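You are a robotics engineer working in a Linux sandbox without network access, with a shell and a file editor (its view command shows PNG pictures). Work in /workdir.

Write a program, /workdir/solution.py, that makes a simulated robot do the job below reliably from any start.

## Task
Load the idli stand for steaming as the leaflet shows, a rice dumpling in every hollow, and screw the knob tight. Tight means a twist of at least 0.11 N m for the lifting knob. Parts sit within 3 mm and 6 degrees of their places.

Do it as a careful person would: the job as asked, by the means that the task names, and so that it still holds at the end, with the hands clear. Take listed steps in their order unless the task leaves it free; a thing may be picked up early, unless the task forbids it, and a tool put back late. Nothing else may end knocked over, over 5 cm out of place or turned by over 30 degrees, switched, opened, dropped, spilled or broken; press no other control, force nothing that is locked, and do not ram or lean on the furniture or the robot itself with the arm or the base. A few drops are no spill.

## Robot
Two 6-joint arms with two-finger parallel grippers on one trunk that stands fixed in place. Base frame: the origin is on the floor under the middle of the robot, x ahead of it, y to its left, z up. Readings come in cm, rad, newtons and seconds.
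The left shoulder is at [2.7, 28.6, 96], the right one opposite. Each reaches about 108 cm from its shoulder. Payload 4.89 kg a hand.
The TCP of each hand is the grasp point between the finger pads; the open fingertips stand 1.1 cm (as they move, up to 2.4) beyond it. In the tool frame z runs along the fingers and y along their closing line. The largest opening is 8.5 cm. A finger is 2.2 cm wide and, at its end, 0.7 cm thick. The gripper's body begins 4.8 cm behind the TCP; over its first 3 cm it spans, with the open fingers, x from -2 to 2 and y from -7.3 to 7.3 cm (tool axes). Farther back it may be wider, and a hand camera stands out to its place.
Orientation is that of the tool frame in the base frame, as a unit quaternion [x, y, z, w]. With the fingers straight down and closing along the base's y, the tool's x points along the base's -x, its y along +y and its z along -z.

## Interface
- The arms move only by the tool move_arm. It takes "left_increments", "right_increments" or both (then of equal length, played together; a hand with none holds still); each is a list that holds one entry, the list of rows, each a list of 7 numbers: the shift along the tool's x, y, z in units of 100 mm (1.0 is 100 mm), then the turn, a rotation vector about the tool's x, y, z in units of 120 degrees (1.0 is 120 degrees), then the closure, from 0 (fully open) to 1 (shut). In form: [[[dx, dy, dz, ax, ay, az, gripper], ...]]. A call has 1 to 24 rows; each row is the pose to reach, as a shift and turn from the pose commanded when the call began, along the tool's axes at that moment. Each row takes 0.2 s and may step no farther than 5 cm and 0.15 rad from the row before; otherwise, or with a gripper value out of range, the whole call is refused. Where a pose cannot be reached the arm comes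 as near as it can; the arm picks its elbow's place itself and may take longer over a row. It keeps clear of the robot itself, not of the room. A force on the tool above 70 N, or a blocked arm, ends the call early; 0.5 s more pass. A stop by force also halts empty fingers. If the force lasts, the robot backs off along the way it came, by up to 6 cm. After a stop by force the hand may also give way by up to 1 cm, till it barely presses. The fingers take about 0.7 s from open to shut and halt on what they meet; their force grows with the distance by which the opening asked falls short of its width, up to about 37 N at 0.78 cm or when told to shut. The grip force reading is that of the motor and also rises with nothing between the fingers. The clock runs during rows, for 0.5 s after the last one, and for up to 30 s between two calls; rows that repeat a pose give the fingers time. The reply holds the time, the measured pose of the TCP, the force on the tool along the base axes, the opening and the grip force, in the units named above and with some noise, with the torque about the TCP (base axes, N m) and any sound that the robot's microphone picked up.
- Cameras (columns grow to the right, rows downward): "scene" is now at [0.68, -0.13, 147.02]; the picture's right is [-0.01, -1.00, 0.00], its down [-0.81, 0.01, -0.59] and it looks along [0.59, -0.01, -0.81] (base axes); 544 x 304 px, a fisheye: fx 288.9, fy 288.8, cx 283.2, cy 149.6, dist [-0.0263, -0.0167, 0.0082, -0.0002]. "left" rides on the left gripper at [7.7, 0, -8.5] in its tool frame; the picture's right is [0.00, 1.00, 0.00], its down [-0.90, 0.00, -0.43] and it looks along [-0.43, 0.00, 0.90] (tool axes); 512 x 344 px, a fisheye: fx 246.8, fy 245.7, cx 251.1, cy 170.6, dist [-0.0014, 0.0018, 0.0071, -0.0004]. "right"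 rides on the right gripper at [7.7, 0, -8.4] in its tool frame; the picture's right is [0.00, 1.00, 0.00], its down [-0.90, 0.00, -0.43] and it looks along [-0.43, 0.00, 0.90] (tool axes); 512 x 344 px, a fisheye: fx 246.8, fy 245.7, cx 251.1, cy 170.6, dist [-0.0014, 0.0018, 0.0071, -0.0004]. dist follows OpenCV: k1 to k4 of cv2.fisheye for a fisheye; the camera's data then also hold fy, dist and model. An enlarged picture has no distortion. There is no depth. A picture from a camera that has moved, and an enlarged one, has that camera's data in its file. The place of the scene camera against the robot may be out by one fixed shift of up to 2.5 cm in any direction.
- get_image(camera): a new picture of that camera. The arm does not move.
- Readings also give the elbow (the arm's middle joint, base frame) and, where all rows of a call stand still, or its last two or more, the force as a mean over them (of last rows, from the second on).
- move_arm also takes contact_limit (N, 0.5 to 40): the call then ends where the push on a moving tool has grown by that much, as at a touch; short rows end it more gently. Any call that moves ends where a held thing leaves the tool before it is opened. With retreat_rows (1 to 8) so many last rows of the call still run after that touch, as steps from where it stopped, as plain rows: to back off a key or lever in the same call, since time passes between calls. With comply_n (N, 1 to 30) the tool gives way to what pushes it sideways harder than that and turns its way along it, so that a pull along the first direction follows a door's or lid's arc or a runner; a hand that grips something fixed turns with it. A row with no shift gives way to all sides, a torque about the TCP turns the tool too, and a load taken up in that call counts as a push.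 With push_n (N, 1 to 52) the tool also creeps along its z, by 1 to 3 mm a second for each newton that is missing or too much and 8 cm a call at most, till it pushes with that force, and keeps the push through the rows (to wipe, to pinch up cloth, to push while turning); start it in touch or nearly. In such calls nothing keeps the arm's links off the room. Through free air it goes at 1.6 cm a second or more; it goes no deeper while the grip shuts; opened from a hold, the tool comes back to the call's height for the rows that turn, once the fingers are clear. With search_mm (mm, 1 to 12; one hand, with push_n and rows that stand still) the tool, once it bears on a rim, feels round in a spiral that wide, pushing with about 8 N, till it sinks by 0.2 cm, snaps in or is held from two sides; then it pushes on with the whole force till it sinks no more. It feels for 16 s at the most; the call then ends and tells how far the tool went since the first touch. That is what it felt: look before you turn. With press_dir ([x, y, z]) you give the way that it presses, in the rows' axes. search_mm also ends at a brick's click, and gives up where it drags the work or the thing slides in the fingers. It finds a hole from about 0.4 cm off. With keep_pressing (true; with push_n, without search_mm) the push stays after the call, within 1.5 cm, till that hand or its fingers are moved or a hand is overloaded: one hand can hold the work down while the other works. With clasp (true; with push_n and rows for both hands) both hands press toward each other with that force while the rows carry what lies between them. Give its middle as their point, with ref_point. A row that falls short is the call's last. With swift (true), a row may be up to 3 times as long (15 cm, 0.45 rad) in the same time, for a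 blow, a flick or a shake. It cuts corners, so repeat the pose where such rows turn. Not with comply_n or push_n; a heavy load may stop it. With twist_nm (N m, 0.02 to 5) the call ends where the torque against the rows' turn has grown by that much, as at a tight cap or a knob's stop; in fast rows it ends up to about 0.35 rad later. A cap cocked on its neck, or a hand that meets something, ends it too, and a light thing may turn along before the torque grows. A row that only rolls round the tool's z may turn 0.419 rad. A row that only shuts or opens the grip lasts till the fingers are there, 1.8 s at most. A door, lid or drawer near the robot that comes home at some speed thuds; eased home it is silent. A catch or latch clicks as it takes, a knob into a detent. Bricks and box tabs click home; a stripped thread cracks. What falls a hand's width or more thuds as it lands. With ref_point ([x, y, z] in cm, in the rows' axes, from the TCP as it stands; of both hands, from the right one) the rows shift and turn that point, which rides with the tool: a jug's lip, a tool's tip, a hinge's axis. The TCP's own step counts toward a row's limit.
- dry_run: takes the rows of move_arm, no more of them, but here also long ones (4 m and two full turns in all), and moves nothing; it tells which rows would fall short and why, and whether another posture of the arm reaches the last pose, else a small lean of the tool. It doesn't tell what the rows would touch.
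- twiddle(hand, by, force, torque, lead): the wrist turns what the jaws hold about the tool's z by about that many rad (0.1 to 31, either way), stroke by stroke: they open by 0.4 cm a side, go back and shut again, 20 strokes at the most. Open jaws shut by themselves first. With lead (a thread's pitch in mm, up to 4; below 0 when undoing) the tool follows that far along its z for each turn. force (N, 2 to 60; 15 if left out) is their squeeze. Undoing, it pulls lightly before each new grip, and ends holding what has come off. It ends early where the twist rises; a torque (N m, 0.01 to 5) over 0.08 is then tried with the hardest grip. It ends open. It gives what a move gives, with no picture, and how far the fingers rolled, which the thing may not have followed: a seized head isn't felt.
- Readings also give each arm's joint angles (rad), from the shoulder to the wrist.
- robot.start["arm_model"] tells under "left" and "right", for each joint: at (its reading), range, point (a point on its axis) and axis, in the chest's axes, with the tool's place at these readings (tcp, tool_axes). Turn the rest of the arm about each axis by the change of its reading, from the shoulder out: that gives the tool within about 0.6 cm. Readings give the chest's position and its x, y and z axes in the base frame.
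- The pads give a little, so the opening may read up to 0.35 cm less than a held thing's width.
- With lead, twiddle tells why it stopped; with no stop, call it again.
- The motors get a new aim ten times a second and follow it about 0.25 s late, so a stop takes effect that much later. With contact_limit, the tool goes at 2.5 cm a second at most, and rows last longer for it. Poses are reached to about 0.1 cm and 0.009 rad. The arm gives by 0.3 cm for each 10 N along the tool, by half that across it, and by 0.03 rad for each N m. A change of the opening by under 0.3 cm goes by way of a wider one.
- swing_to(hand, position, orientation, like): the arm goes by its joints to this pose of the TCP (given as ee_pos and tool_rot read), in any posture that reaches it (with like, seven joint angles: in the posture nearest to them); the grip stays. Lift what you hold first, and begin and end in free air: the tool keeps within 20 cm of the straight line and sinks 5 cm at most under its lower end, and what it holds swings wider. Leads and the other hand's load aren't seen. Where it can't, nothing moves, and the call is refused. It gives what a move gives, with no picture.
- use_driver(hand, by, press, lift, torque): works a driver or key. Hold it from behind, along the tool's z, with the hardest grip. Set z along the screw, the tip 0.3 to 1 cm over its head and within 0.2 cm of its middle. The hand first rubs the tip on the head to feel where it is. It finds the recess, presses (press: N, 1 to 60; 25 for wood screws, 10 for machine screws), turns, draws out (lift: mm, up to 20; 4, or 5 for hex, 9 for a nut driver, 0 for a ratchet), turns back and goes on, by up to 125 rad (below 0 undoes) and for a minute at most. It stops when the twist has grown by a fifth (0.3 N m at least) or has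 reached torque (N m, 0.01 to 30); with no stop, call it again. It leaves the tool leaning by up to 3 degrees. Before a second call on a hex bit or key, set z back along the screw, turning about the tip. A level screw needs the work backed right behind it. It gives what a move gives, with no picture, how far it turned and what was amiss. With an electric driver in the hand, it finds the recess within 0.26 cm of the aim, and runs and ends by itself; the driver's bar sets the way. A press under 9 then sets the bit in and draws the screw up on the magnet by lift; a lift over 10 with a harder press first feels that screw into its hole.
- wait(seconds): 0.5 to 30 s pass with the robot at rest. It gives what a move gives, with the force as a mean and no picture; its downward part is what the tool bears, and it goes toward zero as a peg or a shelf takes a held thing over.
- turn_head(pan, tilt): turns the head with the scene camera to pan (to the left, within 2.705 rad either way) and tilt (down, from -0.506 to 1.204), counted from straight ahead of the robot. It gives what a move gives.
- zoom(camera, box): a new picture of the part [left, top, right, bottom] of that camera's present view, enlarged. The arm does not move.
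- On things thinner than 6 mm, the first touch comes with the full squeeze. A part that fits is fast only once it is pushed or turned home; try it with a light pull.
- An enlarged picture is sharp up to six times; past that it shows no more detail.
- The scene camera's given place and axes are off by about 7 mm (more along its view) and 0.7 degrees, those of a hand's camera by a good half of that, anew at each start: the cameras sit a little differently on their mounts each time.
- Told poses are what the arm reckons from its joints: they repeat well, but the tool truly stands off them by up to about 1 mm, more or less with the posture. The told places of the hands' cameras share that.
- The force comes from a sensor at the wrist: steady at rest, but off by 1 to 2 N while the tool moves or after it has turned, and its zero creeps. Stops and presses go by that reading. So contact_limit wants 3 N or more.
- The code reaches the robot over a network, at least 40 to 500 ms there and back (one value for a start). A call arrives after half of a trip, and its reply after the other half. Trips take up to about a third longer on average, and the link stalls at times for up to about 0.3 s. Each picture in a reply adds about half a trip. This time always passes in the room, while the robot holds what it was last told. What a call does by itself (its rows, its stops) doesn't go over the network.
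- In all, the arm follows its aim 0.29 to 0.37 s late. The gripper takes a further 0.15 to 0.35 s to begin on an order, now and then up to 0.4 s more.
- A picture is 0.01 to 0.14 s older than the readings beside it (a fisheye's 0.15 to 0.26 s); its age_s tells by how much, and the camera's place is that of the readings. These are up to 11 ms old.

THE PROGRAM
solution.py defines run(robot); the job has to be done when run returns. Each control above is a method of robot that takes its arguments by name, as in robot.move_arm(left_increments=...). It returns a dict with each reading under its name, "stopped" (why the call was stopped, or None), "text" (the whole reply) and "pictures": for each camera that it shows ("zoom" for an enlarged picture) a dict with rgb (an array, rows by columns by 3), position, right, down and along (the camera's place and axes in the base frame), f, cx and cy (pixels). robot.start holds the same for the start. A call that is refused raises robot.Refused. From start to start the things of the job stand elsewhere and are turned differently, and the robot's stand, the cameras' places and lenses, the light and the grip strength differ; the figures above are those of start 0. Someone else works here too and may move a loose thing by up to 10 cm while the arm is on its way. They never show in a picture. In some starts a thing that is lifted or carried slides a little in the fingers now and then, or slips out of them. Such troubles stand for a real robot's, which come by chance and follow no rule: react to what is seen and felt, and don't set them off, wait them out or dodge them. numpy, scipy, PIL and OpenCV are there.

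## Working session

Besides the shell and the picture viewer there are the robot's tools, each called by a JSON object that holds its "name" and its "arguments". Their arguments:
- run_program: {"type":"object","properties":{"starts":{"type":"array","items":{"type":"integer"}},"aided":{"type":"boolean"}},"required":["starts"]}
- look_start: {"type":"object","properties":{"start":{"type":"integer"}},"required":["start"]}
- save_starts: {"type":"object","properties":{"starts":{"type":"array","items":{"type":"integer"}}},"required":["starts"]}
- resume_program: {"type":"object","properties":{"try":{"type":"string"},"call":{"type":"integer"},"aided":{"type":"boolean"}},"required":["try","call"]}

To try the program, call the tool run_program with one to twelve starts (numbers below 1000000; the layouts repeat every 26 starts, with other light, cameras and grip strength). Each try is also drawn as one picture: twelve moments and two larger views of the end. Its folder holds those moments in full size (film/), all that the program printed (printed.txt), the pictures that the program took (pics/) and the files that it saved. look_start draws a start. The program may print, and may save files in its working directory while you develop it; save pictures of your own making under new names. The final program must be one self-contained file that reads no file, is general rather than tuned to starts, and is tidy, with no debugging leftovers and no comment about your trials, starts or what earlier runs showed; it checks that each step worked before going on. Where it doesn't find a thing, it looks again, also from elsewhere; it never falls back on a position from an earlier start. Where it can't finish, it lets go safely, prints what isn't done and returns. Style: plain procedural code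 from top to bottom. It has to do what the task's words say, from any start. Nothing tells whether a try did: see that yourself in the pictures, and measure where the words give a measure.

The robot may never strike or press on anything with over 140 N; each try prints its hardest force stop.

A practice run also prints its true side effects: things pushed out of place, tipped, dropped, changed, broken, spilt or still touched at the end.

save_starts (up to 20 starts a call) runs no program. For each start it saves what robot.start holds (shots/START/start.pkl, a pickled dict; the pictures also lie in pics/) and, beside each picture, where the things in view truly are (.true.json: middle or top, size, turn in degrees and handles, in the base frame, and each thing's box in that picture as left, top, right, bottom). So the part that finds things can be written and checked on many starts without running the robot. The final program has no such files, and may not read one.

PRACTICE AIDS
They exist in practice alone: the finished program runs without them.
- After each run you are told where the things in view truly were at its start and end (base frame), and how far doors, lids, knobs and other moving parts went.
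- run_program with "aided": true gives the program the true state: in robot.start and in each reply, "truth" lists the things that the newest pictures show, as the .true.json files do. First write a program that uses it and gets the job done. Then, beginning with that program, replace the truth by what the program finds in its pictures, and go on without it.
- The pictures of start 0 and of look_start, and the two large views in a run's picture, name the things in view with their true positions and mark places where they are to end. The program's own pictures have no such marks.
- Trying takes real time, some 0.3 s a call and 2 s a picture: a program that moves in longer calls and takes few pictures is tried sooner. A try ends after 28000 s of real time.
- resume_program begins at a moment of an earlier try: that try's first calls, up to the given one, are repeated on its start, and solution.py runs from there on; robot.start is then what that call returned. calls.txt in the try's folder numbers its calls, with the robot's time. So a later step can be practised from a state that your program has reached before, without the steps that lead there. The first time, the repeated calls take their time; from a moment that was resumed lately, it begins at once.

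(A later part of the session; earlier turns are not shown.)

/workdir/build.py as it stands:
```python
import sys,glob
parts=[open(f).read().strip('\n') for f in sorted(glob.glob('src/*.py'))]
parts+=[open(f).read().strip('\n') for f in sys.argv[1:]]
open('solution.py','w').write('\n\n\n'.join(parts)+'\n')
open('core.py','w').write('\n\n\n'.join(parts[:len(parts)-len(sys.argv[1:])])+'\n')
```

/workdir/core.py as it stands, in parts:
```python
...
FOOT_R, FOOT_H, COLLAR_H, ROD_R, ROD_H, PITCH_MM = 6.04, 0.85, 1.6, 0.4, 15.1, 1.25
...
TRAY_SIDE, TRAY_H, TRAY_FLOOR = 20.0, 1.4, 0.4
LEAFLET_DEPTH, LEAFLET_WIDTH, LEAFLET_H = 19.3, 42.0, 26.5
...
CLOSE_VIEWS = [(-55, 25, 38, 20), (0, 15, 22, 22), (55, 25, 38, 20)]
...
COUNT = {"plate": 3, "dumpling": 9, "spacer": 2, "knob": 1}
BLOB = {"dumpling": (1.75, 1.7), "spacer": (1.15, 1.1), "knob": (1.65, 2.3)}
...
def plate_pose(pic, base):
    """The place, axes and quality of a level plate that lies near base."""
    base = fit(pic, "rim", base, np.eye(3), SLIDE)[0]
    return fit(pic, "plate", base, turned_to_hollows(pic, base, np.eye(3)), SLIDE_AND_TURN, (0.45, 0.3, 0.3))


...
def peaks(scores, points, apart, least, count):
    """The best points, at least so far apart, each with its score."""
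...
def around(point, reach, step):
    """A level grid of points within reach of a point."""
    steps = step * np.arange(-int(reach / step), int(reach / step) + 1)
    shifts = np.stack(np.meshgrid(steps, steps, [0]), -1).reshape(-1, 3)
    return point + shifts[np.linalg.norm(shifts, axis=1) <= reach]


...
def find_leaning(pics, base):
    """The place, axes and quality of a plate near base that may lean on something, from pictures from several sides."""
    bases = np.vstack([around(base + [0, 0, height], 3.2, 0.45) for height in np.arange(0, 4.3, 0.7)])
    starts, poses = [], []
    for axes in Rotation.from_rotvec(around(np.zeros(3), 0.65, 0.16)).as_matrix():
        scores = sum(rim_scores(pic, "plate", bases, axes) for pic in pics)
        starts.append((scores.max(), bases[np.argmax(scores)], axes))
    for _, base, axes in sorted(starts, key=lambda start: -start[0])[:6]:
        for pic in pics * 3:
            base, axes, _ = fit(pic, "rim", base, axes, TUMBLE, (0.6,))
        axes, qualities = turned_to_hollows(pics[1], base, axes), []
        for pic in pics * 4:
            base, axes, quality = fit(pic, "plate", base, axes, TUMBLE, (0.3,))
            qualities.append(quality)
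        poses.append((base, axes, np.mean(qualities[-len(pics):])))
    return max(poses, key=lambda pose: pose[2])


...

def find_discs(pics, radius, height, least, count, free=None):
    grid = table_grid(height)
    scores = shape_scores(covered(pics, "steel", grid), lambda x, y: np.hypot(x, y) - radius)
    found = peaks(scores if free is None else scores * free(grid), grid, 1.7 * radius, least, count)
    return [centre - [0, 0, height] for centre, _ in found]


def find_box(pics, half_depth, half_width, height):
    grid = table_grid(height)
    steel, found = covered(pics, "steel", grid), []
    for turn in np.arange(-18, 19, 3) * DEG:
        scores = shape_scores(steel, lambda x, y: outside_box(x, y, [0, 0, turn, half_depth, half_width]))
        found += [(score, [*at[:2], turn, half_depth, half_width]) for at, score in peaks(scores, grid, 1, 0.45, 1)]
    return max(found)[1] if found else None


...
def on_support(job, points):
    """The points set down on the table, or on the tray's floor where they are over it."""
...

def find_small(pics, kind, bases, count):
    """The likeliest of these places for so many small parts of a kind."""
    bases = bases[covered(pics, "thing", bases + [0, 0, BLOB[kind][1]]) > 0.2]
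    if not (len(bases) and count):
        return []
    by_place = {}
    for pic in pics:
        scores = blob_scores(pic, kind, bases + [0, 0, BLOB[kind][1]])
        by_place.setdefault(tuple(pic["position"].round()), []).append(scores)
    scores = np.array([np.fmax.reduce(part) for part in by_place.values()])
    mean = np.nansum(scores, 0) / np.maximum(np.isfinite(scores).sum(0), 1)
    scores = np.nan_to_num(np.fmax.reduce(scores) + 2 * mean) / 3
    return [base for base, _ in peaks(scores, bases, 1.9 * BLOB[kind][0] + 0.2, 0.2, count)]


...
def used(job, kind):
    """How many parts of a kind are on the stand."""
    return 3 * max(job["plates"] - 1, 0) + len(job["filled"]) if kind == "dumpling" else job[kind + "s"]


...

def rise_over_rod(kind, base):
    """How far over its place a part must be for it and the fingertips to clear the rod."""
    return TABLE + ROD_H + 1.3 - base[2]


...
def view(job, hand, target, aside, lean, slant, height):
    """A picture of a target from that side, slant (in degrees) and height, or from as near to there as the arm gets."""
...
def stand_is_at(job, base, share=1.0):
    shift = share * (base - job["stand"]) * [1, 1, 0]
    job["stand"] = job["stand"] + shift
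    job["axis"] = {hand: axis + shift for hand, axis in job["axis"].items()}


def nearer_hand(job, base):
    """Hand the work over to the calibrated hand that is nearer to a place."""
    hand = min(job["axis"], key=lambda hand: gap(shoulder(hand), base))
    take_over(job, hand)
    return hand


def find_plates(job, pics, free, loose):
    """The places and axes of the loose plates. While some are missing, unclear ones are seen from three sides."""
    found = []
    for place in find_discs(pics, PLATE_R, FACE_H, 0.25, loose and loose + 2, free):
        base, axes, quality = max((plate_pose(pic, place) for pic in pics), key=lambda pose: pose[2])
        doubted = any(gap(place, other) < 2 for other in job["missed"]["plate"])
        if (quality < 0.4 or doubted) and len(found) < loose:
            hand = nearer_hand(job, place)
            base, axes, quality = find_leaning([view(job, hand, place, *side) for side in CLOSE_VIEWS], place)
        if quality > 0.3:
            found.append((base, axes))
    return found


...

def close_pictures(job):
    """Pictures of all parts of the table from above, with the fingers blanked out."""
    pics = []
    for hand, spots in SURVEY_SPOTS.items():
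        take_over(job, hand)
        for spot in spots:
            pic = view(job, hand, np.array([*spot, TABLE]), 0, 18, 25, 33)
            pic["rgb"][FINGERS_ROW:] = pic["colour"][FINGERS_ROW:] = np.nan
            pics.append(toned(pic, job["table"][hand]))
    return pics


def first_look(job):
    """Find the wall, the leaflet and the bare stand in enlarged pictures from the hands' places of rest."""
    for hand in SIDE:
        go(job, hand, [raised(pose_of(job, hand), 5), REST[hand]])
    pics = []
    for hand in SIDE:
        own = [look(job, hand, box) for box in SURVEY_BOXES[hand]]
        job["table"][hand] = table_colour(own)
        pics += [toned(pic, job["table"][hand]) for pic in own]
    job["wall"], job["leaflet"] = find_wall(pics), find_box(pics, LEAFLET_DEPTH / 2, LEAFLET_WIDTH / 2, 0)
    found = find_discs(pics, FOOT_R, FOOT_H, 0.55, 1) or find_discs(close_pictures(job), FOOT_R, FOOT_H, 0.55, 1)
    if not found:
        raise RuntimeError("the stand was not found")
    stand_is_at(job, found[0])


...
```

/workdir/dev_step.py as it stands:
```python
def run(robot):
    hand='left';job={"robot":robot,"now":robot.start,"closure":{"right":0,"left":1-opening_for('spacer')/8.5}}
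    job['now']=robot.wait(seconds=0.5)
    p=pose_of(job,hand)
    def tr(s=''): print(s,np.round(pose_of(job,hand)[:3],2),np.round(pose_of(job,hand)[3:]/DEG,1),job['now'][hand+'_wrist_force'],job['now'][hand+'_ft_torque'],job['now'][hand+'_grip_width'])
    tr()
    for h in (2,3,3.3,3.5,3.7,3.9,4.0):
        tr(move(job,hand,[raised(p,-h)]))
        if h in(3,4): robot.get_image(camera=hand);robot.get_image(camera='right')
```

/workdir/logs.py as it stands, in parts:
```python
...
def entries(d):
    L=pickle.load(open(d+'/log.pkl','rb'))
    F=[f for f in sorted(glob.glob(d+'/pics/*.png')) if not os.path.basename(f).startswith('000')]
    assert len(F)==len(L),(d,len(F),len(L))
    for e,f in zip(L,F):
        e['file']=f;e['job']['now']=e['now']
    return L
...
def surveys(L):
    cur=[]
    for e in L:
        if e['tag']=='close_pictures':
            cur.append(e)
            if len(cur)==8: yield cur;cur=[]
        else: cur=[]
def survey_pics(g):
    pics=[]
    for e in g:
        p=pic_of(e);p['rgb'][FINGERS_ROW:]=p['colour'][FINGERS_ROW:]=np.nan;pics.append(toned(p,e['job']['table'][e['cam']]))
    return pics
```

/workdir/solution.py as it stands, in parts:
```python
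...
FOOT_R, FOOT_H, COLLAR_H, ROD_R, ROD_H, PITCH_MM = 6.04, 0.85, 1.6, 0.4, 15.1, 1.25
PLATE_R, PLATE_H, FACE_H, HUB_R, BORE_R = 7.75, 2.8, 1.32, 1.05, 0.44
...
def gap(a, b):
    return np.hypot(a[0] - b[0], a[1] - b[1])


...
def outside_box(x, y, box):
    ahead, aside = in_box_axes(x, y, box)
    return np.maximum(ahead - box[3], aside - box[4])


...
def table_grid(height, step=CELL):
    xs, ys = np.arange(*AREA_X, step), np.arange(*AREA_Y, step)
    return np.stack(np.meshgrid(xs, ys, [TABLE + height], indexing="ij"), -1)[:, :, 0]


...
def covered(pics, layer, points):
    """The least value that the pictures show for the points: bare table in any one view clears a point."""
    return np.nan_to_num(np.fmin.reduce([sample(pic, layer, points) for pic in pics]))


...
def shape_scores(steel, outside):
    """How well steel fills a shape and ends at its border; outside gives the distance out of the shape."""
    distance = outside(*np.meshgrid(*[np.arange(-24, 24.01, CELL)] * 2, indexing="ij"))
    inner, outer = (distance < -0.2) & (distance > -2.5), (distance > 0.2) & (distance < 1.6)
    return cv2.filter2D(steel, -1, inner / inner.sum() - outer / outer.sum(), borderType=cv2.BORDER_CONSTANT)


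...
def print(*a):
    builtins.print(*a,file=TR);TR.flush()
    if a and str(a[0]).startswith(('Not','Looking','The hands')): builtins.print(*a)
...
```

```bash
cd /workdir && for s in 60 61 62 63; do echo == $s; grep -h "FORCED\|ODD\|LEAN\|Looking\|plan_lifting [^-]\|lay_flat\|lower.* 4 ->" runs/029_start$s/trace.txt | grep -v "LEAN q0.[01]" | sed 's/^ *[0-9.]* #/#/' | cut -c1-150; grep -c "LEAN q0.[01]" runs/029_start$s/trace.txt; done
```

```text
== 60
FORCED 0 [78.9 -6.8 86.1] stand [90.15 -7.56 74.  ]
ODD after [([79.0, -6.9, 75.4], 0), ([70.9, 26.3, 75.4], 0), ([89.7, 16.9, 75.4], 0)] known 3
FORCED 1 [ 79.5 -27.2  80. ] stand [90.15 -7.56 74.  ]
LEAN q0.65 est [ 78.8 -24.6  76.1] tilt 6.7 true ([78.7, -24.6, 76.0], 6)
   plan_lifting 1.69 right [78.7 -24.6 78.89 h43 l25] 0.56
   plan_lifting 1.28 left [78.8 -23.9 79.01 h-91 l37] 0.56
#121 lower [75.6 -7.1 78.10 h17 l32] 4 -> 0.19
#123 lay_flat [ 78.66 -24.67  74.67] -> None
ODD after [([78.7, -24.6, 76.0], 6), ([70.9, 26.3, 75.4], 0), ([89.7, 16.9, 75.4], 0), ([76.1, -6.9, 75.4], 0)] known 3
#183 lower [83.6 -16.9 79.72 h-40 l15] 4 -> -0.39
#197 lower [85.5 -25.0 79.70 h67 l22] 4 -> -0.36
#211 lower [77.9 -22.6 79.85 h5 l22] 4 -> -0.44
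FORCED 2 [ 88.7 -11.7  86.3] stand [ 82.54 -21.4   74.  ]
ODD after [([70.9, 26.3, 75.4], 0), ([88.7, -11.2, 77.2], 20)] known 1
FORCED 3 [ 89.2 -14.1  87.3] stand [ 82.52 -21.49  74.  ]
LEAN q0.23 est [101.6 -16.5  79.7] tilt 24.7 true ([93.7, -14.4, 77.4], 22)
ODD after [([93.7, -14.4, 77.4], 22), ([89.2, -10.8, 77.1], 20)] known 0
Looking again, as no plate was found where a hand can take it
LEAN q0.20 est [101.3 -14.9  78.7] tilt 31.6 true ([93.7, -14.4, 77.4], 22)
4
== 61
FORCED 0 [87.6 -4.2 84. ] stand [ 85.02 -13.87  74.  ]
ODD after [([89.1, -4.0, 75.6], 1), ([95.1, 35.1, 75.4], 0), ([97.3, 8.9, 75.4], 0)] known 3
FORCED 1 [103.3  38.1  80. ] stand [ 85.02 -13.86  74.  ]
ODD after [([103.1, 38.8, 75.8], 6), ([95.1, 35.1, 75.4], 0), ([97.3, 8.9, 75.4], 0)] known 2
#138 lower [85.6 -9.1 79.76 h-35 l22] 4 -> -0.37
#152 lower [88.1 -17.2 79.72 h72 l22] 4 -> -0.33
#166 lower [80.3 -15.2 79.80 h10 l22] 4 -> -0.40
FORCED 2 [83.1 -4.6 84.1] stand [ 85.   -13.85  74.  ]
LEAN q0.67 est [91.8 -1.3 77.1] tilt 18.4 true ([91.8, -1.4, 77.1], 18)
   plan_lifting 1.55 right [92.0 -1.2 79.97 h49 l18] 0.63
   plan_lifting 0.95 left [91.6 -1.4 80.27 h25 l28] 0.77
#237 lower [85.6 24.2 78.05 h36 l36] 4 -> 0.27
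#239 lay_flat [91.53 -1.69 75.8 ] -> None
LEAN q0.62 est [82.4 -3.3 77.3] tilt 20.3 true ([82.4, -3.3, 77.2], 20)
   plan_lifting 1.66 right [81.7 -2.1 79.74 h-58 l52] 0.56
   plan_lifting 1.68 left [81.7 -2.1 79.74 h-58 l52] 0.56
#272 lower [99.1 33.6 78.09 h3 l32] 4 -> 0.18
#274 lay_flat [82.71 -3.68 75.95] -> None
ODD after [([86.1, 24.7, 75.4], 0), ([82.4, -3.3, 77.2], 20), ([99.5, 33.6, 75.4], 0)] known 2
FORCED 3 [94.2 -8.9 89. ] stand [ 85.03 -13.9   74.  ]
LEAN q0.50 est [94.8 -9.3 76.7] tilt 15.7 true ([94.9, -9.3, 76.7], 17)
   plan_lifting 1.63 right [95.1 -9.3 79.54 h-8 l16] 0.56
Looking again, as the fingers did not get hold of the plate
LEAN q0.67 est [96.4 -7.9 76.2] tilt 8.4 true ([96.4, -8.0, 76.2], 8)
   plan_lifting 1.53 right [96.4 -7.9 79.13 h13 l24] 0.56
   plan_lifting 1.11 left [95.8 -7.7 79.17 h-9 l37] 0.77
#380 lower [84.3 24.4 78.10 h41 l32] 4 -> 0.23
#382 lay_flat [96.23 -7.94 74.85] -> None
ODD after [([96.4, -8.0, 76.2], 8), ([99.5, 33.6, 75.4], 0), ([84.8, 24.8, 75.4], 0)] known 2
FORCED 4 [ 70.  -28.9  80. ] stand [ 85.01 -13.88  74.  ]
LEAN q0.61 est [ 69.8 -28.9  77.5] tilt 9.4 true ([69.8, -29.0, 77.5], 9)
   plan_lifting 1.69 right [69.8 -29.0 80.36 h60 l23] 0.56
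   plan_lifting 1.54 left [70.1 -28.1 80.26 h-112 l41] 0.56
#446 lower [84.4 23.1 78.09 h36 l32] 4 -> 0.19
#448 lay_flat [ 69.67 -29.15  76.15] -> None
ODD after [([69.8, -29.0, 77.5], 9), ([99.5, 33.6, 75.4], 0), ([84.8, 23.3, 75.4], 0)] known 2
3
== 62
FORCED 0 [77.5 -2.8 89.3] stand [83.93 -9.46 74.  ]
LEAN q0.70 est [77.1 -1.3 76.7] tilt 14.5 true ([77.1, -1.2, 76.7], 15)
   plan_lifting 1.68 right [77.3 -1.2 79.54 h32 l18] 0.56
   plan_lifting 1.65 left [77.3 -1.1 79.56 h34 l18] 0.56
#88 lower [76.3 15.1 78.09 h31 l32] 4 -> 0.05
#90 lay_flat [76.75 -1.46 75.36] -> None
ODD after [([77.1, -1.2, 76.7], 15), ([78.4, 37.9, 75.4], 0), ([101.7, 26.9, 75.4], 0), ([77.0, 15.3, 75.4], 0)] known 3
FORCED 1 [87.7 34.8 80. ] stand [83.93 -9.48 74.  ]
ODD after [([86.8, 35.1, 75.6], 4), ([78.4, 37.9, 75.4], 0), ([101.7, 26.9, 75.4], 0)] known 2
#173 lower [84.0 -4.7 79.74 h-32 l22] 4 -> -0.38
#187 lower [87.3 -12.7 79.78 h75 l22] 4 -> -0.45
#201 lower [79.3 -11.3 79.83 h13 l22] 4 -> -0.36
Looking again, as the spacer slipped out of the fingers
Looking again, as the fingers did not get hold of the spacer
FORCED 3 [ 80.  -18.3  84.1] stand [83.99 -9.46 74.  ]
LEAN q0.66 est [ 84.5 -25.9  76.4] tilt 5.6 true ([84.5, -26.0, 76.4], 6)
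   plan_lifting 1.69 right [84.2 -26.6 79.14 h70 l38] 0.56
   plan_lifting 1.16 left [84.1 -25.2 79.29 h-61 l40] 0.77
#378 lower [75.1 33.0 78.09 h44 l32] 4 -> 0.15
#380 lay_flat [ 84.53 -25.8   75.01] -> None
LEAN q0.65 est [ 79.4 -18.1  77.1] tilt 18.9 true ([79.4, -18.1, 77.1], 20)
   plan_lifting 1.66 right [79.4 -19.4 79.58 h92 l51] 0.56
   plan_lifting 1.46 left [79.4 -18.2 79.91 h-87 l21] 0.70
Looking again, as the plate slipped out of the fingers
LEAN q0.66 est [ 78.8 -19.   76.8] tilt 16.5 true ([78.8, -19.0, 76.8], 17)
   plan_lifting 1.69 right [78.2 -20.1 79.38 h64 l48] 0.56
   plan_lifting 1.12 left [78.8 -18.8 79.83 h-100 l28] 0.77
#450 lower [85.6 21.1 78.09 h31 l32] 4 -> 0.15
#452 lay_flat [ 78.95 -18.67  75.48] -> None
ODD after [([75.6, 33.3, 75.4], 0), ([86.1, 21.3, 75.4], 0)] known 2
FORCED 4 [ 73.7 -24.5  80. ] stand [84.03 -9.47 74.  ]
LEAN q0.65 est [ 74.7 -25.3  76.7] tilt 8.9 true ([74.7, -25.3, 76.7], 9)
   plan_lifting 1.69 right [74.7 -25.2 79.54 h-77 l23] 0.56
   plan_lifting 1.64 left [74.7 -25.2 79.54 h-76 l23] 0.56
#536 lower [85.7 21.1 78.10 h31 l32] 4 -> 0.07
#538 lay_flat [ 74.62 -25.05  75.32] -> None
ODD after [([75.6, 33.3, 75.4], 0), ([86.3, 21.1, 75.4], 0)] known 2
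4
== 63
FORCED 0 [ 87.1 -17.9  90. ] stand [ 77.6  -19.37  74.  ]
LEAN q0.67 est [ 87.3 -18.   75.8] tilt 6.3 true ([87.4, -17.8, 75.8], 7)
   plan_lifting 1.59 right [87.3 -18.0 78.67 h-9 l22] 0.49
   plan_lifting 1.40 left [87.0 -17.9 78.72 h-25 l30] 0.63
#87 lower [70.4 9.0 78.12 h29 l28] 4 -> 0.21
#89 lay_flat [ 87.14 -18.03  74.43] -> None
ODD after [([87.4, -17.8, 75.8], 7), ([77.2, 34.0, 75.4], 0), ([92.1, 14.8, 75.4], 0), ([70.7, 9.1, 75.4], 0)] known 3
FORCED 1 [80.6 -5.9 80. ] stand [ 77.59 -19.36  74.  ]
ODD after [([80.5, -6.5, 77.3], 21), ([77.2, 34.0, 75.4], 0), ([92.1, 14.8, 75.4], 0)] known 2
#180 lower [78.7 -15.1 79.76 h-46 l22] 4 -> -0.35
#194 lower [80.1 -23.6 79.77 h60 l22] 4 -> -0.33
#208 lower [72.6 -20.4 79.83 h7 l22] 4 -> -0.39
FORCED 2 [ 80.9 -27.5  87.2] stand [ 77.59 -19.39  74.  ]
LEAN q0.59 est [80.4 -6.7 77.3] tilt 19.6 true ([80.5, -6.5, 77.3], 21)
LEAN q0.63 est [ 79.8 -30.5  77.6] tilt 18.9 true ([79.8, -30.2, 77.5], 19)
   plan_lifting 1.65 right [79.3 -31.7 80.09 h71 l51] 0.56
   plan_lifting 0.59 left [79.3 -30.1 81.02 h-45 l35] 0.77
#288 lower [76.9 32.2 78.09 h47 l32] 4 -> 0.36
#290 lay_flat [ 79.89 -30.06  76.24] -> None
LEAN q0.60 est [80.4 -6.7 77.3] tilt 19.6 true ([80.5, -6.5, 77.3], 21)
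   plan_lifting 1.48 right [80.5 -7.2 80.18 h-84 l13] 0.56
   plan_lifting 1.63 left [80.4 -7.2 80.10 h-92 l12] 0.56
#323 lower [93.2 34.0 78.09 h4 l32] 4 -> 0.84
#325 lay_flat [80.44 -6.26 75.97] -> None
ODD after [([80.5, -6.5, 77.3], 21), ([77.3, 32.6, 75.4], 0), ([93.3, 33.9, 75.4], 0)] known 2
FORCED 3 [ 86.4 -18.7  86.2] stand [ 77.53 -19.46  74.  ]
LEAN q0.70 est [ 89.6 -18.9  76.4] tilt 9.3 true ([89.7, -18.7, 76.3], 9)
   plan_lifting 1.48 right [89.6 -18.9 79.31 h-13 l23] 0.56
   plan_lifting 1.13 left [89.1 -18.6 79.31 h-25 l36] 0.77
#390 lower [76.9 32.2 78.09 h47 l32] 4 -> 0.32
#392 lay_flat [ 89.38 -18.92  74.99] -> None
ODD after [([93.3, 33.9, 75.4], 0), ([89.7, -18.7, 76.3], 9), ([77.4, 32.7, 75.4], 0)] known 2
FORCED 4 [ 75.8 -32.6  80. ] stand [ 77.61 -19.4   74.  ]
ODD after [([93.3, 33.9, 75.4], 0), ([75.6, -34.3, 76.5], 8)] known 1
4
```

```bash
cd /workdir && cat > t_lean2.py <<'EOF'
import sys
from logs import *
H=[1.3,2.3,3.0]
for d in sys.argv[1:]:
    seen=set()
    for g in surveys(entries(d)):
        j=g[-1]['job']
        T=list({tuple(t['centre']):t for e in g for t in e['truth'] if 'plate' in t['name'] and gap(t['centre'],j['stand'])>1}.values())
        key=(j['plates'],tuple(sorted(tuple(np.round(t['centre'])) for t in T)))
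        if key in seen or not any(t['tilt']>0 for t in T): continue
        seen.add(key);pics=survey_pics(g);line=[]
        for h in H:
            grid=table_grid(h);x,y=grid[...,0],grid[...,1]
            ok=(y>j['wall']+1)&(x>59)&(x<120)&(np.hypot(x-j['stand'][0],y-j['stand'][1])>(PLATE_R if j['plates'] else FOOT_R+.5))
            ok&=outside_box(x-8,y,np.add(j['leaflet'],[0,0,0,8,0]))>0.8
            steel=covered(pics,'steel',grid)*ok*(outside_box(x,y,j['tray'])>0.5)
            left=list(T);out=[]
            for k in range(len(T)+3):
                sc=shape_scores(steel,lambda x,y:np.hypot(x,y)-PLATE_R)*ok
                c=grid[np.unravel_index(np.argmax(sc),sc.shape)]
                t=min(left,key=lambda t:gap(t['centre'],c));e=gap(t['centre'],c)
                if e<4.5: left.remove(t);steel*=gap((x,y),t['centre'])>PLATE_R+.5;out.append('%.2f/t%d/e%.1f'%(sc.max(),t['tilt'],e) if t['tilt'] else '.')
                else: out.append('X%.2f(%.0f)'%(sc.max(),e))
                ok&=gap((x,y),c)>4
                if not left: break
            line.append(' '.join(out))
        print(d[-2:],g[-1]['n'],' || '.join(line))
EOF
python3 t_lean2.py runs/029_start6? runs/026_start55 2>&1 | cut -c1-220; printf 'def run(robot):\n    robot.wait(seconds=0.5)\n' > solution.py; grep -n "FORCED" -B1 runs/029_start63/trace.txt | cut -c1-60 | grep "#"
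```

```text
60 106 . . 0.83/t6/e0.7 || . . 0.68/t6/e0.5 || . 0.62/t6/e1.8 .
60 261 . 0.31/t20/e3.9 || . 0.38/t20/e3.1 || . 0.32/t20/e2.5
60 307 0.40/t22/e0.8 X0.18(51) X0.16(53) X0.16(47) X0.13(47) || 0.42/t20/e3.0 0.25/t22/e1.1 || 0.38/t22/e4.3 0.21/t20/e1.8
61 72 . . 0.72/t1/e0.5 || . . 0.61/t1/e0.1 || . . 0.43/t1/e0.4
61 104 . . 0.58/t6/e0.4 || . . 0.53/t6/e1.5 || . . 0.44/t6/e3.2
61 216 0.34/t18/e0.6 0.22/t22/e0.5 || 0.35/t18/e1.8 0.23/t22/e1.4 || 0.36/t18/e2.4 X0.26(62) 0.25/t22/e2.5
61 256 . 0.49/t20/e0.4 || . 0.53/t20/e0.4 || . 0.53/t20/e0.7
61 324 . 0.42/t17/e0.9 || . 0.40/t17/e2.0 || . 0.38/t17/e2.7
61 365 . 0.51/t8/e0.8 || . 0.59/t8/e1.0 || . 0.52/t8/e2.3
61 431 . 0.41/t9/e0.7 || . 0.53/t9/e0.4 || . 0.55/t9/e0.6
62 73 . . 0.42/t15/e0.5 || . . 0.38/t15/e0.6 || . . 0.38/t15/e1.1
62 139 . . 0.64/t4/e0.2 || . 0.69/t4/e1.0 . || . 0.58/t4/e1.9 .
62 234 . 0.64/t4/e0.2 || 0.68/t4/e1.0 . || 0.58/t4/e1.9 .
62 357 0.38/t20/e2.0 0.27/t6/e1.7 || 0.37/t6/e1.2 X0.26(7) X0.24(46) X0.23(5) X0.19(6) || 0.40/t6/e1.7 X0.26(46) X0.22(6) 0.21/t20/e3.6
62 397 . 0.37/t20/e1.4 || . 0.28/t20/e2.5 || . X0.26(46) X0.26(6) X0.26(5) 0.21/t20/e3.1
62 435 . 0.49/t17/e0.8 || . 0.39/t17/e0.3 || . 0.42/t17/e0.3
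62 521 . 0.34/t9/e2.3 || . 0.44/t9/e1.1 || . 0.51/t9/e0.3
63 72 . . 0.65/t7/e0.2 || . . 0.53/t7/e1.6 || . . 0.37/t7/e3.3
63 138 . . 0.46/t21/e0.1 || . . 0.43/t21/e2.7 || . . 0.47/t21/e2.7
63 259 0.40/t21/e0.1 0.23/t19/e3.8 || 0.40/t21/e1.3 0.32/t19/e3.8 || 0.43/t21/e2.7 0.35/t19/e3.4
63 307 . 0.40/t21/e0.1 || . 0.42/t21/e1.3 || . 0.42/t21/e2.3
63 375 . 0.59/t9/e0.1 || . 0.57/t9/e1.5 || . 0.46/t9/e2.7
63 441 . 0.17/t8/e0.6 || . 0.26/t8/e0.2 || . 0.30/t8/e0.2
55 73 . . 0.40/t6/e0.2 || . . 0.29/t6/e1.6 || . . 0.18/t6/e3.4
55 106 . 0.54/t14/e0.4 0.31/t10/e2.4 || . 0.55/t14/e0.7 0.32/t10/e1.1 || . 0.51/t14/e1.4 0.29/t10/e0.4
55 187 0.47/t13/e0.3 0.30/t6/e0.9 || 0.52/t13/e0.1 0.29/t6/e0.7 || 0.54/t13/e0.5 0.23/t6/e1.5
55 550 0.46/t13/e1.4 0.27/t7/e1.5 || 0.46/t13/e0.4 0.31/t7/e0.7 || 0.50/t13/e0.4 0.32/t7/e0.4
15-  85.3 #46 take_hold left plate [70.1 9.3 78.06 h-16 l36]
40- 227.0 #112 take_hold left plate [70.1 9.3 78.06 h-16 l36
112- 497.8 #232 take_hold left plate [76.6 33.9 78.06 h4 l36
190- 769.2 #349 take_hold left plate [76.6 32.5 78.06 h3 l36
237- 914.2 #415 take_hold left plate [76.8 32.7 78.06 h3 l36
```

{"name": "resume_program", "arguments": {"try": "runs/029_start63", "call": 322}}

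```text
start 63: the program ran to its end; ended at 715 s after 1 calls; force stops 0; side effects: idli plate is still touched; picture: runs/030_start63/film.png
truly, at the start (base frame, cm): stand foot middle [77.6, -19.4, 81.5], turned -96.0 degrees; idli plate middle [70.7, 9.1, 75.4], turned -94.0 degrees; rice dumpling middle [65.9, -19.4, 75.7], turned 67.0 degrees; rice dumpling middle [62.8, -33.7, 75.8], turned 44.0 degrees; rice dumpling middle [72.9, -46.0, 76.1], turned 161.0 degrees; brass spacer middle [82.1, -55.4, 74.9], turned 156.0 degrees; idli plate middle [77.2, 34.0, 75.4], turned 176.0 degrees; rice dumpling middle [102.0, -55.5, 75.7], turned 128.0 degrees; rice dumpling middle [62.5, -53.5, 75.7], turned 110.0 degrees; rice dumpling middle [75.7, -30.3, 75.7], turned -140.0 degrees; brass spacer middle [91.1, -26.3, 74.9], turned 163.0 degrees; idli plate middle [92.1, 14.8, 75.4], turned -87.0 degrees; rice dumpling middle [74.5, -4.0, 75.7], turned 51.0 degrees; rice dumpling middle [87.1, -31.8, 75.7], turned -4.0 degrees; rice dumpling middle [91.9, -47.5, 75.7], turned 1.0 degrees; lifting knob middle [85.6, -3.7, 75.7], turned 65.0 degrees
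truly, at the end (base frame, cm): stand foot middle [77.6, -19.4, 81.5], turned -96.0 degrees; idli plate middle [93.1, 33.9, 81.1], turned 28.0 degrees; rice dumpling middle [80.4, -23.0, 77.6], turned 121.0 degrees; rice dumpling middle [62.8, -33.7, 75.8], turned 44.0 degrees; rice dumpling middle [72.9, -46.0, 76.1], turned 161.0 degrees; brass spacer middle [82.1, -55.4, 74.9], turned 156.0 degrees; idli plate middle [77.3, 32.6, 75.4], turned 114.0 degrees; rice dumpling middle [102.0, -55.5, 75.7], turned 128.0 degrees; rice dumpling middle [62.5, -53.5, 75.7], turned 110.0 degrees; rice dumpling middle [79.1, -15.3, 77.6], turned 86.0 degrees; brass spacer middle [77.6, -19.3, 79.3], turned 166.0 degrees; idli plate middle [77.6, -19.3, 77.0], turned -81.0 degrees; rice dumpling middle [74.5, -4.0, 75.7], turned 51.0 degrees; rice dumpling middle [73.2, -20.1, 77.6], turned 7.0 degrees; rice dumpling middle [91.9, -47.5, 75.7], turned 1.0 degrees; lifting knob middle [85.6, -3.6, 75.7], turned 64.0 degrees
```

{"name": "resume_program", "arguments": {"try": "runs/029_start63", "call": 326}}

```text
start 63: the program ran to its end; ended at 727 s after 1 calls; force stops 0; side effects: none; picture: runs/031_start63/film.png
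truly, at the start (base frame, cm): stand foot middle [77.6, -19.4, 81.5], turned -96.0 degrees; idli plate middle [70.7, 9.1, 75.4], turned -94.0 degrees; rice dumpling middle [65.9, -19.4, 75.7], turned 67.0 degrees; rice dumpling middle [62.8, -33.7, 75.8], turned 44.0 degrees; rice dumpling middle [72.9, -46.0, 76.1], turned 161.0 degrees; brass spacer middle [82.1, -55.4, 74.9], turned 156.0 degrees; idli plate middle [77.2, 34.0, 75.4], turned 176.0 degrees; rice dumpling middle [102.0, -55.5, 75.7], turned 128.0 degrees; rice dumpling middle [62.5, -53.5, 75.7], turned 110.0 degrees; rice dumpling middle [75.7, -30.3, 75.7], turned -140.0 degrees; brass spacer middle [91.1, -26.3, 74.9], turned 163.0 degrees; idli plate middle [92.1, 14.8, 75.4], turned -87.0 degrees; rice dumpling middle [74.5, -4.0, 75.7], turned 51.0 degrees; rice dumpling middle [87.1, -31.8, 75.7], turned -4.0 degrees; rice dumpling middle [91.9, -47.5, 75.7], turned 1.0 degrees; lifting knob middle [85.6, -3.7, 75.7], turned 65.0 degrees
truly, at the end (base frame, cm): stand foot middle [77.6, -19.4, 81.5], turned -96.0 degrees; idli plate middle [93.3, 33.9, 75.4], turned 26.0 degrees; rice dumpling middle [80.4, -23.0, 77.6], turned 121.0 degrees; rice dumpling middle [62.8, -33.7, 75.8], turned 44.0 degrees; rice dumpling middle [72.9, -46.0, 76.1], turned 161.0 degrees; brass spacer middle [82.1, -55.4, 74.9], turned 156.0 degrees; idli plate middle [77.3, 32.6, 75.4], turned 114.0 degrees; rice dumpling middle [102.0, -55.5, 75.7], turned 128.0 degrees; rice dumpling middle [62.5, -53.5, 75.7], turned 110.0 degrees; rice dumpling middle [79.1, -15.3, 77.6], turned 86.0 degrees; brass spacer middle [77.6, -19.3, 79.3], turned 166.0 degrees; idli plate middle [77.6, -19.3, 77.0], turned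 -81.0 degrees; rice dumpling middle [74.5, -4.0, 75.7], turned 51.0 degrees; rice dumpling middle [73.2, -20.1, 77.6], turned 7.0 degrees; rice dumpling middle [91.9, -47.5, 75.7], turned 1.0 degrees; lifting knob middle [85.6, -3.6, 75.7], turned 64.0 degrees
```

```bash
cd /workdir && sed -n '180,240p' runs/029_start63/trace.txt | grep -v "true:\|hollow_scores\|find_round\|count_if" | cut -c1-140; python3 - <<'EOF'
from logs import *
L=entries('runs/029_start63');last=None
for e in L:
    if e['n']>300:
        for t in e['truth']:
            if 'plate' in t['name'] and t['centre'][0]>90 and t['centre'][1]>25 and (t['centre'],t['tilt'],t['yaw'])!=last: last=(t['centre'],t['tilt'],t['yaw']);print(e['n'],last)
EOF
```

```text
 755.1 #343 take_stock  -> None
ODD after [([80.5, -6.5, 77.3], 21), ([77.3, 32.6, 75.4], 0), ([93.3, 33.9, 75.4], 0)] known 2
 755.1 #343 choose plate [ 77.53 -19.46  80.3 ] None -> [76.5 32.5 78.06 h3 l36] [77.0 -19.1 84.36 h-33 l36] left [77.17 32.54 74.  ]
 762.3 #346 measure q0.64 [77.25 32.54 74.  ] -> True
 769.2 #349 take_hold left plate [76.6 32.5 78.06 h3 l36] -> None
FORCED 3 [ 86.4 -18.7  86.2] stand [ 77.53 -19.46  74.  ]
 838.0 #382 find_leaning [ 89.4 -18.8  74. ] -> [ 89.38 -18.92  74.99] (yaw -1.0 tilt 9.3) 0.70
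LEAN q0.70 est [ 89.6 -18.9  76.4] tilt 9.3 true ([89.7, -18.7, 76.3], 9)
 838.0 #382 take_stock  -> None
   plan_lifting 1.48 right [89.6 -18.9 79.31 h-13 l23] 0.56
   plan_lifting 1.13 left [89.1 -18.6 79.31 h-25 l36] 0.77
 854.9 #387 take_hold right plate [89.6 -18.9 79.31 h-13 l23] -> None
 865.1 #390 send right -> stopped in row 8 (right hand): contact
 865.1 #390 lower [76.9 32.2 78.09 h47 l32] 4 -> 0.32
 869.0 #392 set_down  -> None
 869.0 #392 lay_flat [ 89.38 -18.92  74.99] -> None
 900.1 #409 take_stock  -> None
ODD after [([93.3, 33.9, 75.4], 0), ([89.7, -18.7, 76.3], 9), ([77.4, 32.7, 75.4], 0)] known 2
 900.1 #409 choose plate [ 77.61 -19.4   80.3 ] None -> [76.7 32.7 78.06 h3 l36] [77.1 -19.1 84.36 h-32 l36] left [77.31 32.7  74.  ]
 907.2 #412 measure q0.60 [77.4 32.7 74. ] -> True
 914.2 #415 take_hold left plate [76.8 32.7 78.06 h3 l36] -> None
FORCED 4 [ 75.8 -32.6  80. ] stand [ 77.61 -19.4   74.  ]
328 ([93.3, 33.9, 75.4], 0, 26.0)
```

```bash
cd /workdir && cat > sub.py <<'EOF'
def sub(f,a,b):
    s=open('/workdir/src/'+f).read();assert s.count(a)==1,(f,a,s.count(a));open('/workdir/src/'+f,'w').write(s.replace(a,b))
def between(f,a,b,new):
    s=open('/workdir/src/'+f).read();i=s.index(a);k=s.index(b,i);open('/workdir/src/'+f,'w').write(s[:i]+new+s[k:])
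EOF
cat > lint.py <<'EOF'
import ast,builtins
src=open('/workdir/core.py').read();t=ast.parse(src)
defined={n.name for n in t.body if isinstance(n,ast.FunctionDef)}|{x.id for n in t.body if isinstance(n,ast.Assign) for x in ast.walk(n) if isinstance(x,ast.Name) and isinstance(x.ctx,ast.Store)}|{'np','cv2','Rotation','itertools'}|set(dir(builtins))
for f in t.body:
    if isinstance(f,ast.FunctionDef):
        st={x.id for x in ast.walk(f) if isinstance(x,ast.Name) and isinstance(x.ctx,ast.Store)}|{a.arg for x in ast.walk(f) if isinstance(x,ast.arguments) for a in x.args+([x.kwarg] if x.kwarg else [])}
        loc=st|{x.name for x in ast.walk(f) if isinstance(x,(ast.FunctionDef,ast.ExceptHandler))}
        ld={x.id for x in ast.walk(f) if isinstance(x,ast.Name) and isinstance(x.ctx,ast.Load)}
        for n in ld-loc-defined: print('undefined',f.name,n)
        for n in st-ld-{'_'}: print('unused local',f.name,n)
        for n in st&(defined-set(dir(builtins))): print('shadows',f.name,n)
usedn={x.id for x in ast.walk(t) if isinstance(x,ast.Name) and isinstance(x.ctx,ast.Load)}
print('unused',defined-usedn-set(dir(builtins))-{'run'},'long',[i+1 for i,l in enumerate(src.split('\n')) if len(l)>120],'lines',src.count('\n'))
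EOF
python3 - <<'EOF'
from sub import *
between('d_find.py','def find_discs(','def find_box(','''def find_discs(steel, allowed, radius, least, count):
    """The places where discs best fit a map of the steel on the table."""
    scores = shape_scores(steel, lambda x, y: np.hypot(x, y) - radius) * allowed
    return [place for place, _ in peaks(scores, table_grid(0), 1.7 * radius, least, count)]


''')
sub('d_find.py','around(base + [0, 0, height], 3.2, 0.45)','around(base + [0, 0, height], 4.6, 0.45)')
sub('d_find.py','''def find_small(pics''','''def is_free(job, points):
    """Whether each point is over a part of the table that the leaflet, the stand and the known plates leave free."""
    x, y = points[..., 0], points[..., 1]
    free = (y > job["wall"] + 1) & (x > 59) & (x < 120)
    if job["leaflet"] is not None:
        free &= outside_box(x - 8, y, np.add(job["leaflet"], [0, 0, 0, 8, 0])) > 0.8
    for centre in [thing["base"] for thing in job["things"] if thing["kind"] == "plate"]:
        free &= gap((x, y), centre) > PLATE_R + 0.3
    return free & (gap((x, y), job["stand"]) > (PLATE_R if job["plates"] else FOOT_R + 0.5))


def find_small(pics''')
between('f_look.py','def find_plates(','def close_pictures(','''def note(job, kind, base, axes, doubt=0):
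    """List a loose part. A place where one was sought in vain is doubted."""
    doubt += sum(gap(base, place) < 1.5 for place in job["missed"][kind])
    job["things"].append({"kind": kind, "base": base, "axes": axes, "doubt": doubt})


def note_plates(job, pics, loose):
    """List the loose plates. Unless all plainly lie flat, each patch of steel is looked at from three sides."""
    grid = table_grid(1.6)
    steel, allowed = covered(pics, "steel", grid), is_free(job, grid)
    poses = [max((plate_pose(pic, place) for pic in pics), key=lambda pose: pose[2])
             for place in find_discs(steel, allowed, PLATE_R, 0.55, loose)]
    if sum(quality > 0.4 for _, _, quality in poses) == loose and not job["missed"]["plate"]:
        for base, axes, _ in poses:
            note(job, "plate", base, axes)
        return
    if job["tray"] is not None:
        steel *= outside_box(grid[..., 0], grid[..., 1], job["tray"]) > 0.5
    for _ in range(loose + 3):
        for place in find_discs(steel * is_free(job, grid), allowed, PLATE_R, 0.1, len(job["things"]) < loose):
            hand = nearer_hand(job, place)
            base, axes, quality = find_leaning([view(job, hand, place, *side) for side in CLOSE_VIEWS], place)
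            allowed &= gap((grid[..., 0], grid[..., 1]), place) > 4
            if quality > 0.33 and all(gap(base, other["base"]) > 1.5 for other in job["things"]):
                note(job, "plate", base, axes)


def take_stock(job, pics):
    """Note where the leaflet, the tray and the loose parts are."""
    job["leaflet"] = find_box(pics, LEAFLET_DEPTH / 2, LEAFLET_WIDTH / 2, 0) or job["leaflet"]
    job["tray"], job["things"] = find_box(pics, TRAY_SIDE / 2, TRAY_SIDE / 2, 1.0) or job["tray"], []
    note_plates(job, pics, COUNT["plate"] - job["plates"])
    bases = on_support(job, table_grid(0, 0.3))
    bases = bases[is_free(job, bases) & (bases[..., 1] < 38)]
    for kind in BLOB:
        loose = COUNT[kind] - used(job, kind)
        for rank, base in enumerate(find_small(pics, kind, bases, loose and loose + len(job["missed"][kind]))):
            note(job, kind, base, np.eye(3), 0.5 * (rank >= loose))


''')
sub('f_look.py','''    found = find_discs(pics, FOOT_R, FOOT_H, 0.55, 1) or find_discs(close_pictures(job), FOOT_R, FOOT_H, 0.55, 1)
    if not found:
        raise RuntimeError("the stand was not found")
    stand_is_at(job, found[0])''','''    for closer in (False, True):
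        steel = covered(close_pictures(job) if closer else pics, "steel", table_grid(FOOT_H))
        for place in find_discs(steel, True, FOOT_R, 0.55, 1):
            return stand_is_at(job, place)
    raise RuntimeError("the stand was not found")''')
EOF
python3 build.py && python3 lint.py; python3 - <<'EOF'
from logs import *
import core
class Ex(Exception): pass
def nh(*a): raise Ex
core.nearer_hand=nh
out=[]
for d in sorted(glob.glob('runs/02[2-5]_*')):
    L=entries(d);g=next(surveys(L));j=g[-1]['job'];j['things']=[]
    try: core.note_plates(j,survey_pics(g),3);out.append('ok')
    except Ex: out.append(d[5:])
print(out)
EOF
```

```text
shadows gap a
shadows along_path a
shadows send row
unused local rise_over_rod kind
shadows plan_transfer a
shadows plan_righting row
unused set() long [41, 378, 422, 427, 440, 502, 737, 741, 748, 800, 817, 1050, 1170, 1367, 1435] lines 1446Traceback (most recent call last):
  File "<stdin>", line 9, in <module>
  File "/workdir/core.py", line 888, in note_plates
    if sum(quality > 0.4 for _, _, quality in poses) == loose and not job["missed"]["plate"]:
                                                                      ~~~^^^^^^^^^^
KeyError: 'missed'
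```

```bash
cd /workdir && python3 - <<'EOF'
from sub import *
import re,glob
for f in glob.glob('src/*.py'):
    s=open(f).read();s=re.sub(r'rise_over_rod\((kind|"\w+"), ','rise_over_rod(',s);open(f,'w').write(s)
between('f_look.py','    for _ in range(loose + 3):','def take_stock(','''    for _ in range(loose + 3):
        places = find_discs(steel * is_free(job, grid), allowed, PLATE_R, 0.1, 1)
        if not places or len(job["things"]) == loose:
            return
        hand = nearer_hand(job, places[0])
        base, axes, quality = find_leaning([view(job, hand, places[0], *side) for side in CLOSE_VIEWS], places[0])
        allowed &= gap((grid[..., 0], grid[..., 1]), places[0]) > 4
        if quality > 0.33 and all(gap(base, other["base"]) > 1.5 for other in job["things"]):
            note(job, "plate", base, axes)


''')
sub('f_look.py','''    for closer in (False, True):
        steel = covered(close_pictures(job) if closer else pics, "steel", table_grid(FOOT_H))
        for place in find_discs(steel, True, FOOT_R, 0.55, 1):
            return stand_is_at(job, place)
    raise RuntimeError("the stand was not found")''','''    found = find_foot(pics) or find_foot(close_pictures(job))
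    if not found:
        raise RuntimeError("the stand was not found")
    stand_is_at(job, found[0])''')
sub('d_find.py','def find_box(','''def find_foot(pics):
    return find_discs(covered(pics, "steel", table_grid(FOOT_H)), 1, FOOT_R, 0.55, 1)


def find_box(''')
EOF
python3 build.py && python3 lint.py | grep -v shadows; python3 - <<'EOF'
from logs import *
import core
class Ex(Exception): pass
def nh(*a): raise Ex
core.nearer_hand=nh
out=[]
for d in sorted(glob.glob('runs/02[2-5]_*')):
    L=entries(d);g=next(surveys(L));j=g[-1]['job'];j['things']=[];j['missed']={k:[] for k in COUNT}
    try: core.note_plates(j,survey_pics(g),3);out.append('ok')
    except Ex: out.append(d[5:])
print(out)
EOF
grep -h "slipped\|get hold" -B7 runs/029_start62/trace.txt | head -40 | grep -v "true:\|hollow_sc" | cut -c1-150 | head -30
```

```text
unused set() long [41, 378, 422, 427, 440, 502, 741, 745, 752, 804, 821, 1055, 1175, 1372, 1440] lines 1451
['ok', 'ok', 'ok', 'ok', 'ok', 'ok', 'ok', 'ok', 'ok', 'ok', 'ok', 'ok', 'ok', 'ok', 'ok', 'ok', 'ok', 'ok', 'ok', 'ok', 'ok', 'ok', 'ok', '025_start7', 'ok', 'ok']
 418.5 #204 check_stand q0.53  -> [83.91 -9.45 75.54] (yaw 82.5 tilt 1.8)
 418.5 #204 choose spacer [83.88 -9.36 78.4 ] None -> [81.4 -21.9 76.84 h5 l27] [83.7 -9.4 81.24 h14 l27] right [ 81.6 -21.9  74. ]
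 423.0 #207 measure q0.14 [ 81.47 -21.91  74.  ] -> True
 429.5 #210 take_hold right spacer [81.2 -21.9 76.84 h5 l27] -> None
Looking again, as the spacer slipped out of the fingers
--
 499.8 #250 resting_pose spacer -> 0.90 [ 73.8  -12.55  74.  ] [-0.1   0.99  0.  ]
 499.8 #250 examine [ 73.8  -12.55  74.  ] -> [-0.1   0.99  0.  ]
   plan_righting 2.14 right [74.0 -14.3 76.52 h-84 l-50] [64.6 -11.4 76.67 h15 l40]
   plan_righting 1.63 left [73.6 -12.6 76.59 h6 l5] [66.0 2.0 76.50 h-75 l0]
 515.9 #255 send right -> stopped in row 6 (right hand): contact
Looking again, as the fingers did not get hold of the spacer
--
 823.1 #404 find_leaning [ 79.8 -17.6  74. ] -> [ 79.38 -17.61  75.74] (yaw 68.3 tilt 18.9) 0.65
LEAN q0.65 est [ 79.4 -18.1  77.1] tilt 18.9 true ([79.4, -18.1, 77.1], 20)
 823.1 #404 take_stock  -> None
   plan_lifting 1.66 right [79.4 -19.4 79.58 h92 l51] 0.56
   plan_lifting 1.46 left [79.4 -18.2 79.91 h-87 l21] 0.70
 839.4 #409 take_hold right plate [79.4 -19.4 79.58 h92 l51] -> None
 841.4 #410 send right -> stopped in row 8 (right hand): the held thing left the tool; the commanded pose is now the measured one
Looking again, as the plate slipped out of the fingers
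```

```bash
cd /workdir && sed -i "s/hand='left';job={\"robot\":robot,\"now\":robot.start,\"closure\":{\"right\":0,\"left\":1-opening_for('spacer')\/8.5}}/hand='right';job={\"robot\":robot,\"now\":robot.start,\"closure\":{\"left\":0,\"right\":1-opening_for('spacer')\/8.5}}/; s/if h in(3,4): .*/if h==4: robot.get_image(camera='left')/" dev_step.py && python3 build.py dev_step.py; grep -n "plan_righting\|take_hold.*spacer\|examine" runs/029_start62/trace.txt | cut -c1-130
```

```text
98: 429.5 #210 take_hold right spacer [81.2 -21.9 76.84 h5 l27] -> None
126: 499.8 #250 examine [ 73.8  -12.55  74.  ] -> [-0.1   0.99  0.  ]
127:   plan_righting 2.14 right [74.0 -14.3 76.52 h-84 l-50] [64.6 -11.4 76.67 h15 l40]
128:   plan_righting 1.63 left [73.6 -12.6 76.59 h6 l5] [66.0 2.0 76.50 h-75 l0]
157: 588.4 #295 examine [ 73.8  -12.55  74.  ] -> [-0.1   0.99  0.  ]
158:   plan_righting 2.20 right [74.0 -14.3 76.52 h-84 l-50] [64.6 -11.4 76.67 h15 l40]
159:   plan_righting 1.63 left [73.6 -12.6 76.59 h6 l5] [66.0 2.0 76.50 h-75 l0]
160: 607.2 #301 take_hold right spacer [74.0 -14.3 76.52 h-84 l-50] -> None
167: 632.3 #315 examine [ 66.15 -11.    74.  ] -> [0. 0. 1.]
173: 647.0 #324 examine [ 93.45 -27.65  74.  ] -> [0. 0. 1.]
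276: 976.4 #479 examine [ 66.15 -11.05  74.  ] -> [0. 0. 1.]
282: 991.0 #488 examine [ 93.5  -27.55  74.  ] -> [0. 0. 1.]
333:1155.7 #565 examine [ 66.15 -11.05  74.  ] -> [0. 0. 1.]
339:1170.2 #574 examine [ 93.5 -27.6  74. ] -> [0. 0. 1.]
```

{"name": "resume_program", "arguments": {"try": "runs/029_start62", "call": 254}}

```text
start 62: the program ran to its end; ended at 524 s after 9 calls; force stops 0; side effects: idli plate is still touched; picture: runs/032_start62/film.png
truly, at the start (base frame, cm): stand foot middle [83.9, -9.4, 81.5], turned -86.0 degrees; idli plate middle [76.7, 11.0, 75.4], turned -112.0 degrees; rice dumpling middle [68.8, -20.4, 75.7], turned -106.0 degrees; rice dumpling middle [81.0, -56.6, 75.7], turned 161.0 degrees; rice dumpling middle [107.8, -38.0, 75.7], turned 147.0 degrees; brass spacer middle [81.5, -21.9, 74.9], turned -16.0 degrees; idli plate middle [78.4, 37.9, 75.4], turned 76.0 degrees; rice dumpling middle [97.2, -34.2, 75.7], turned -70.0 degrees; rice dumpling middle [72.8, -3.3, 75.7], turned -126.0 degrees; rice dumpling middle [73.4, -50.3, 75.7], turned 42.0 degrees; brass spacer middle [93.4, -27.7, 74.9], turned 41.0 degrees; idli plate middle [101.7, 26.9, 75.4], turned -36.0 degrees; rice dumpling middle [70.1, -9.8, 75.7], turned 63.0 degrees; rice dumpling middle [84.9, -40.3, 76.1], turned 25.0 degrees; rice dumpling middle [95.3, -12.9, 75.7], turned 63.0 degrees; lifting knob middle [94.2, -40.5, 75.7], turned 33.0 degrees
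truly, at the end (base frame, cm): stand foot middle [83.9, -9.4, 81.5], turned -86.0 degrees; idli plate middle [86.8, 35.1, 75.6], turned -113.0 degrees; rice dumpling middle [68.8, -20.4, 75.7], turned -106.0 degrees; rice dumpling middle [81.0, -56.6, 75.7], turned 161.0 degrees; rice dumpling middle [107.8, -38.0, 75.7], turned 147.0 degrees; brass spacer middle [73.8, -12.6, 75.0], turned 6.0 degrees; idli plate middle [78.4, 37.9, 75.4], turned 76.0 degrees; rice dumpling middle [97.2, -34.2, 75.7], turned -70.0 degrees; rice dumpling middle [87.5, -12.2, 77.7], turned -70.0 degrees; rice dumpling middle [73.4, -50.3, 75.7], turned 42.0 degrees; idli plate middle [83.9, -9.4, 77.1], turned -67.0 degrees; rice dumpling middle [79.8, -11.0, 77.4], turned 58.0 degrees; rice dumpling middle [84.3, -5.1, 77.8], turned 20.0 degrees; steel tray middle [79.5, -37.0, 74.7], turned -90.0 degrees; leaflet middle [115.6, -9.5, 87.3], turned -95.0 degrees
 [ 74.01 -14.34  80.52] [-83.8 -49.9] [-3.5, 1.5, 4.6] [-0.65, -0.42, -0.48] 3.51
None [ 73.94 -14.32  78.52] [-83.8 -49.9] [-3.8, 1.6, 4.1] [-0.64, -0.45, -0.51] 3.51
None [ 74.06 -14.33  77.52] [-83.8 -49.9] [-3.6, 1.2, 4.7] [-0.6, -0.4, -0.44] 3.51
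None [ 74.05 -14.35  77.24] [-83.7 -50. ] [-4.5, 1.1, 4.9] [-0.62, -0.47, -0.5] 3.51
None [ 73.92 -14.33  77.05] [-83.8 -49.9] [-3.7, 2.2, 4.4] [-0.69, -0.44, -0.48] 3.51
None [ 74.   -14.37  76.86] [-83.8 -49.9] [-6.0, 0.8, 4.5] [-0.63, -0.45, -0.49] 3.47
None [ 74.07 -14.32  76.62] [-83.7 -50. ] [-6.2, -0.1, 5.6] [-0.58, -0.44, -0.47] 3.51
None [ 73.95 -14.35  76.44] [-84.2 -50.1] [-4.8, 0.6, 5.0] [-0.58, -0.45, -0.48] 3.47
```

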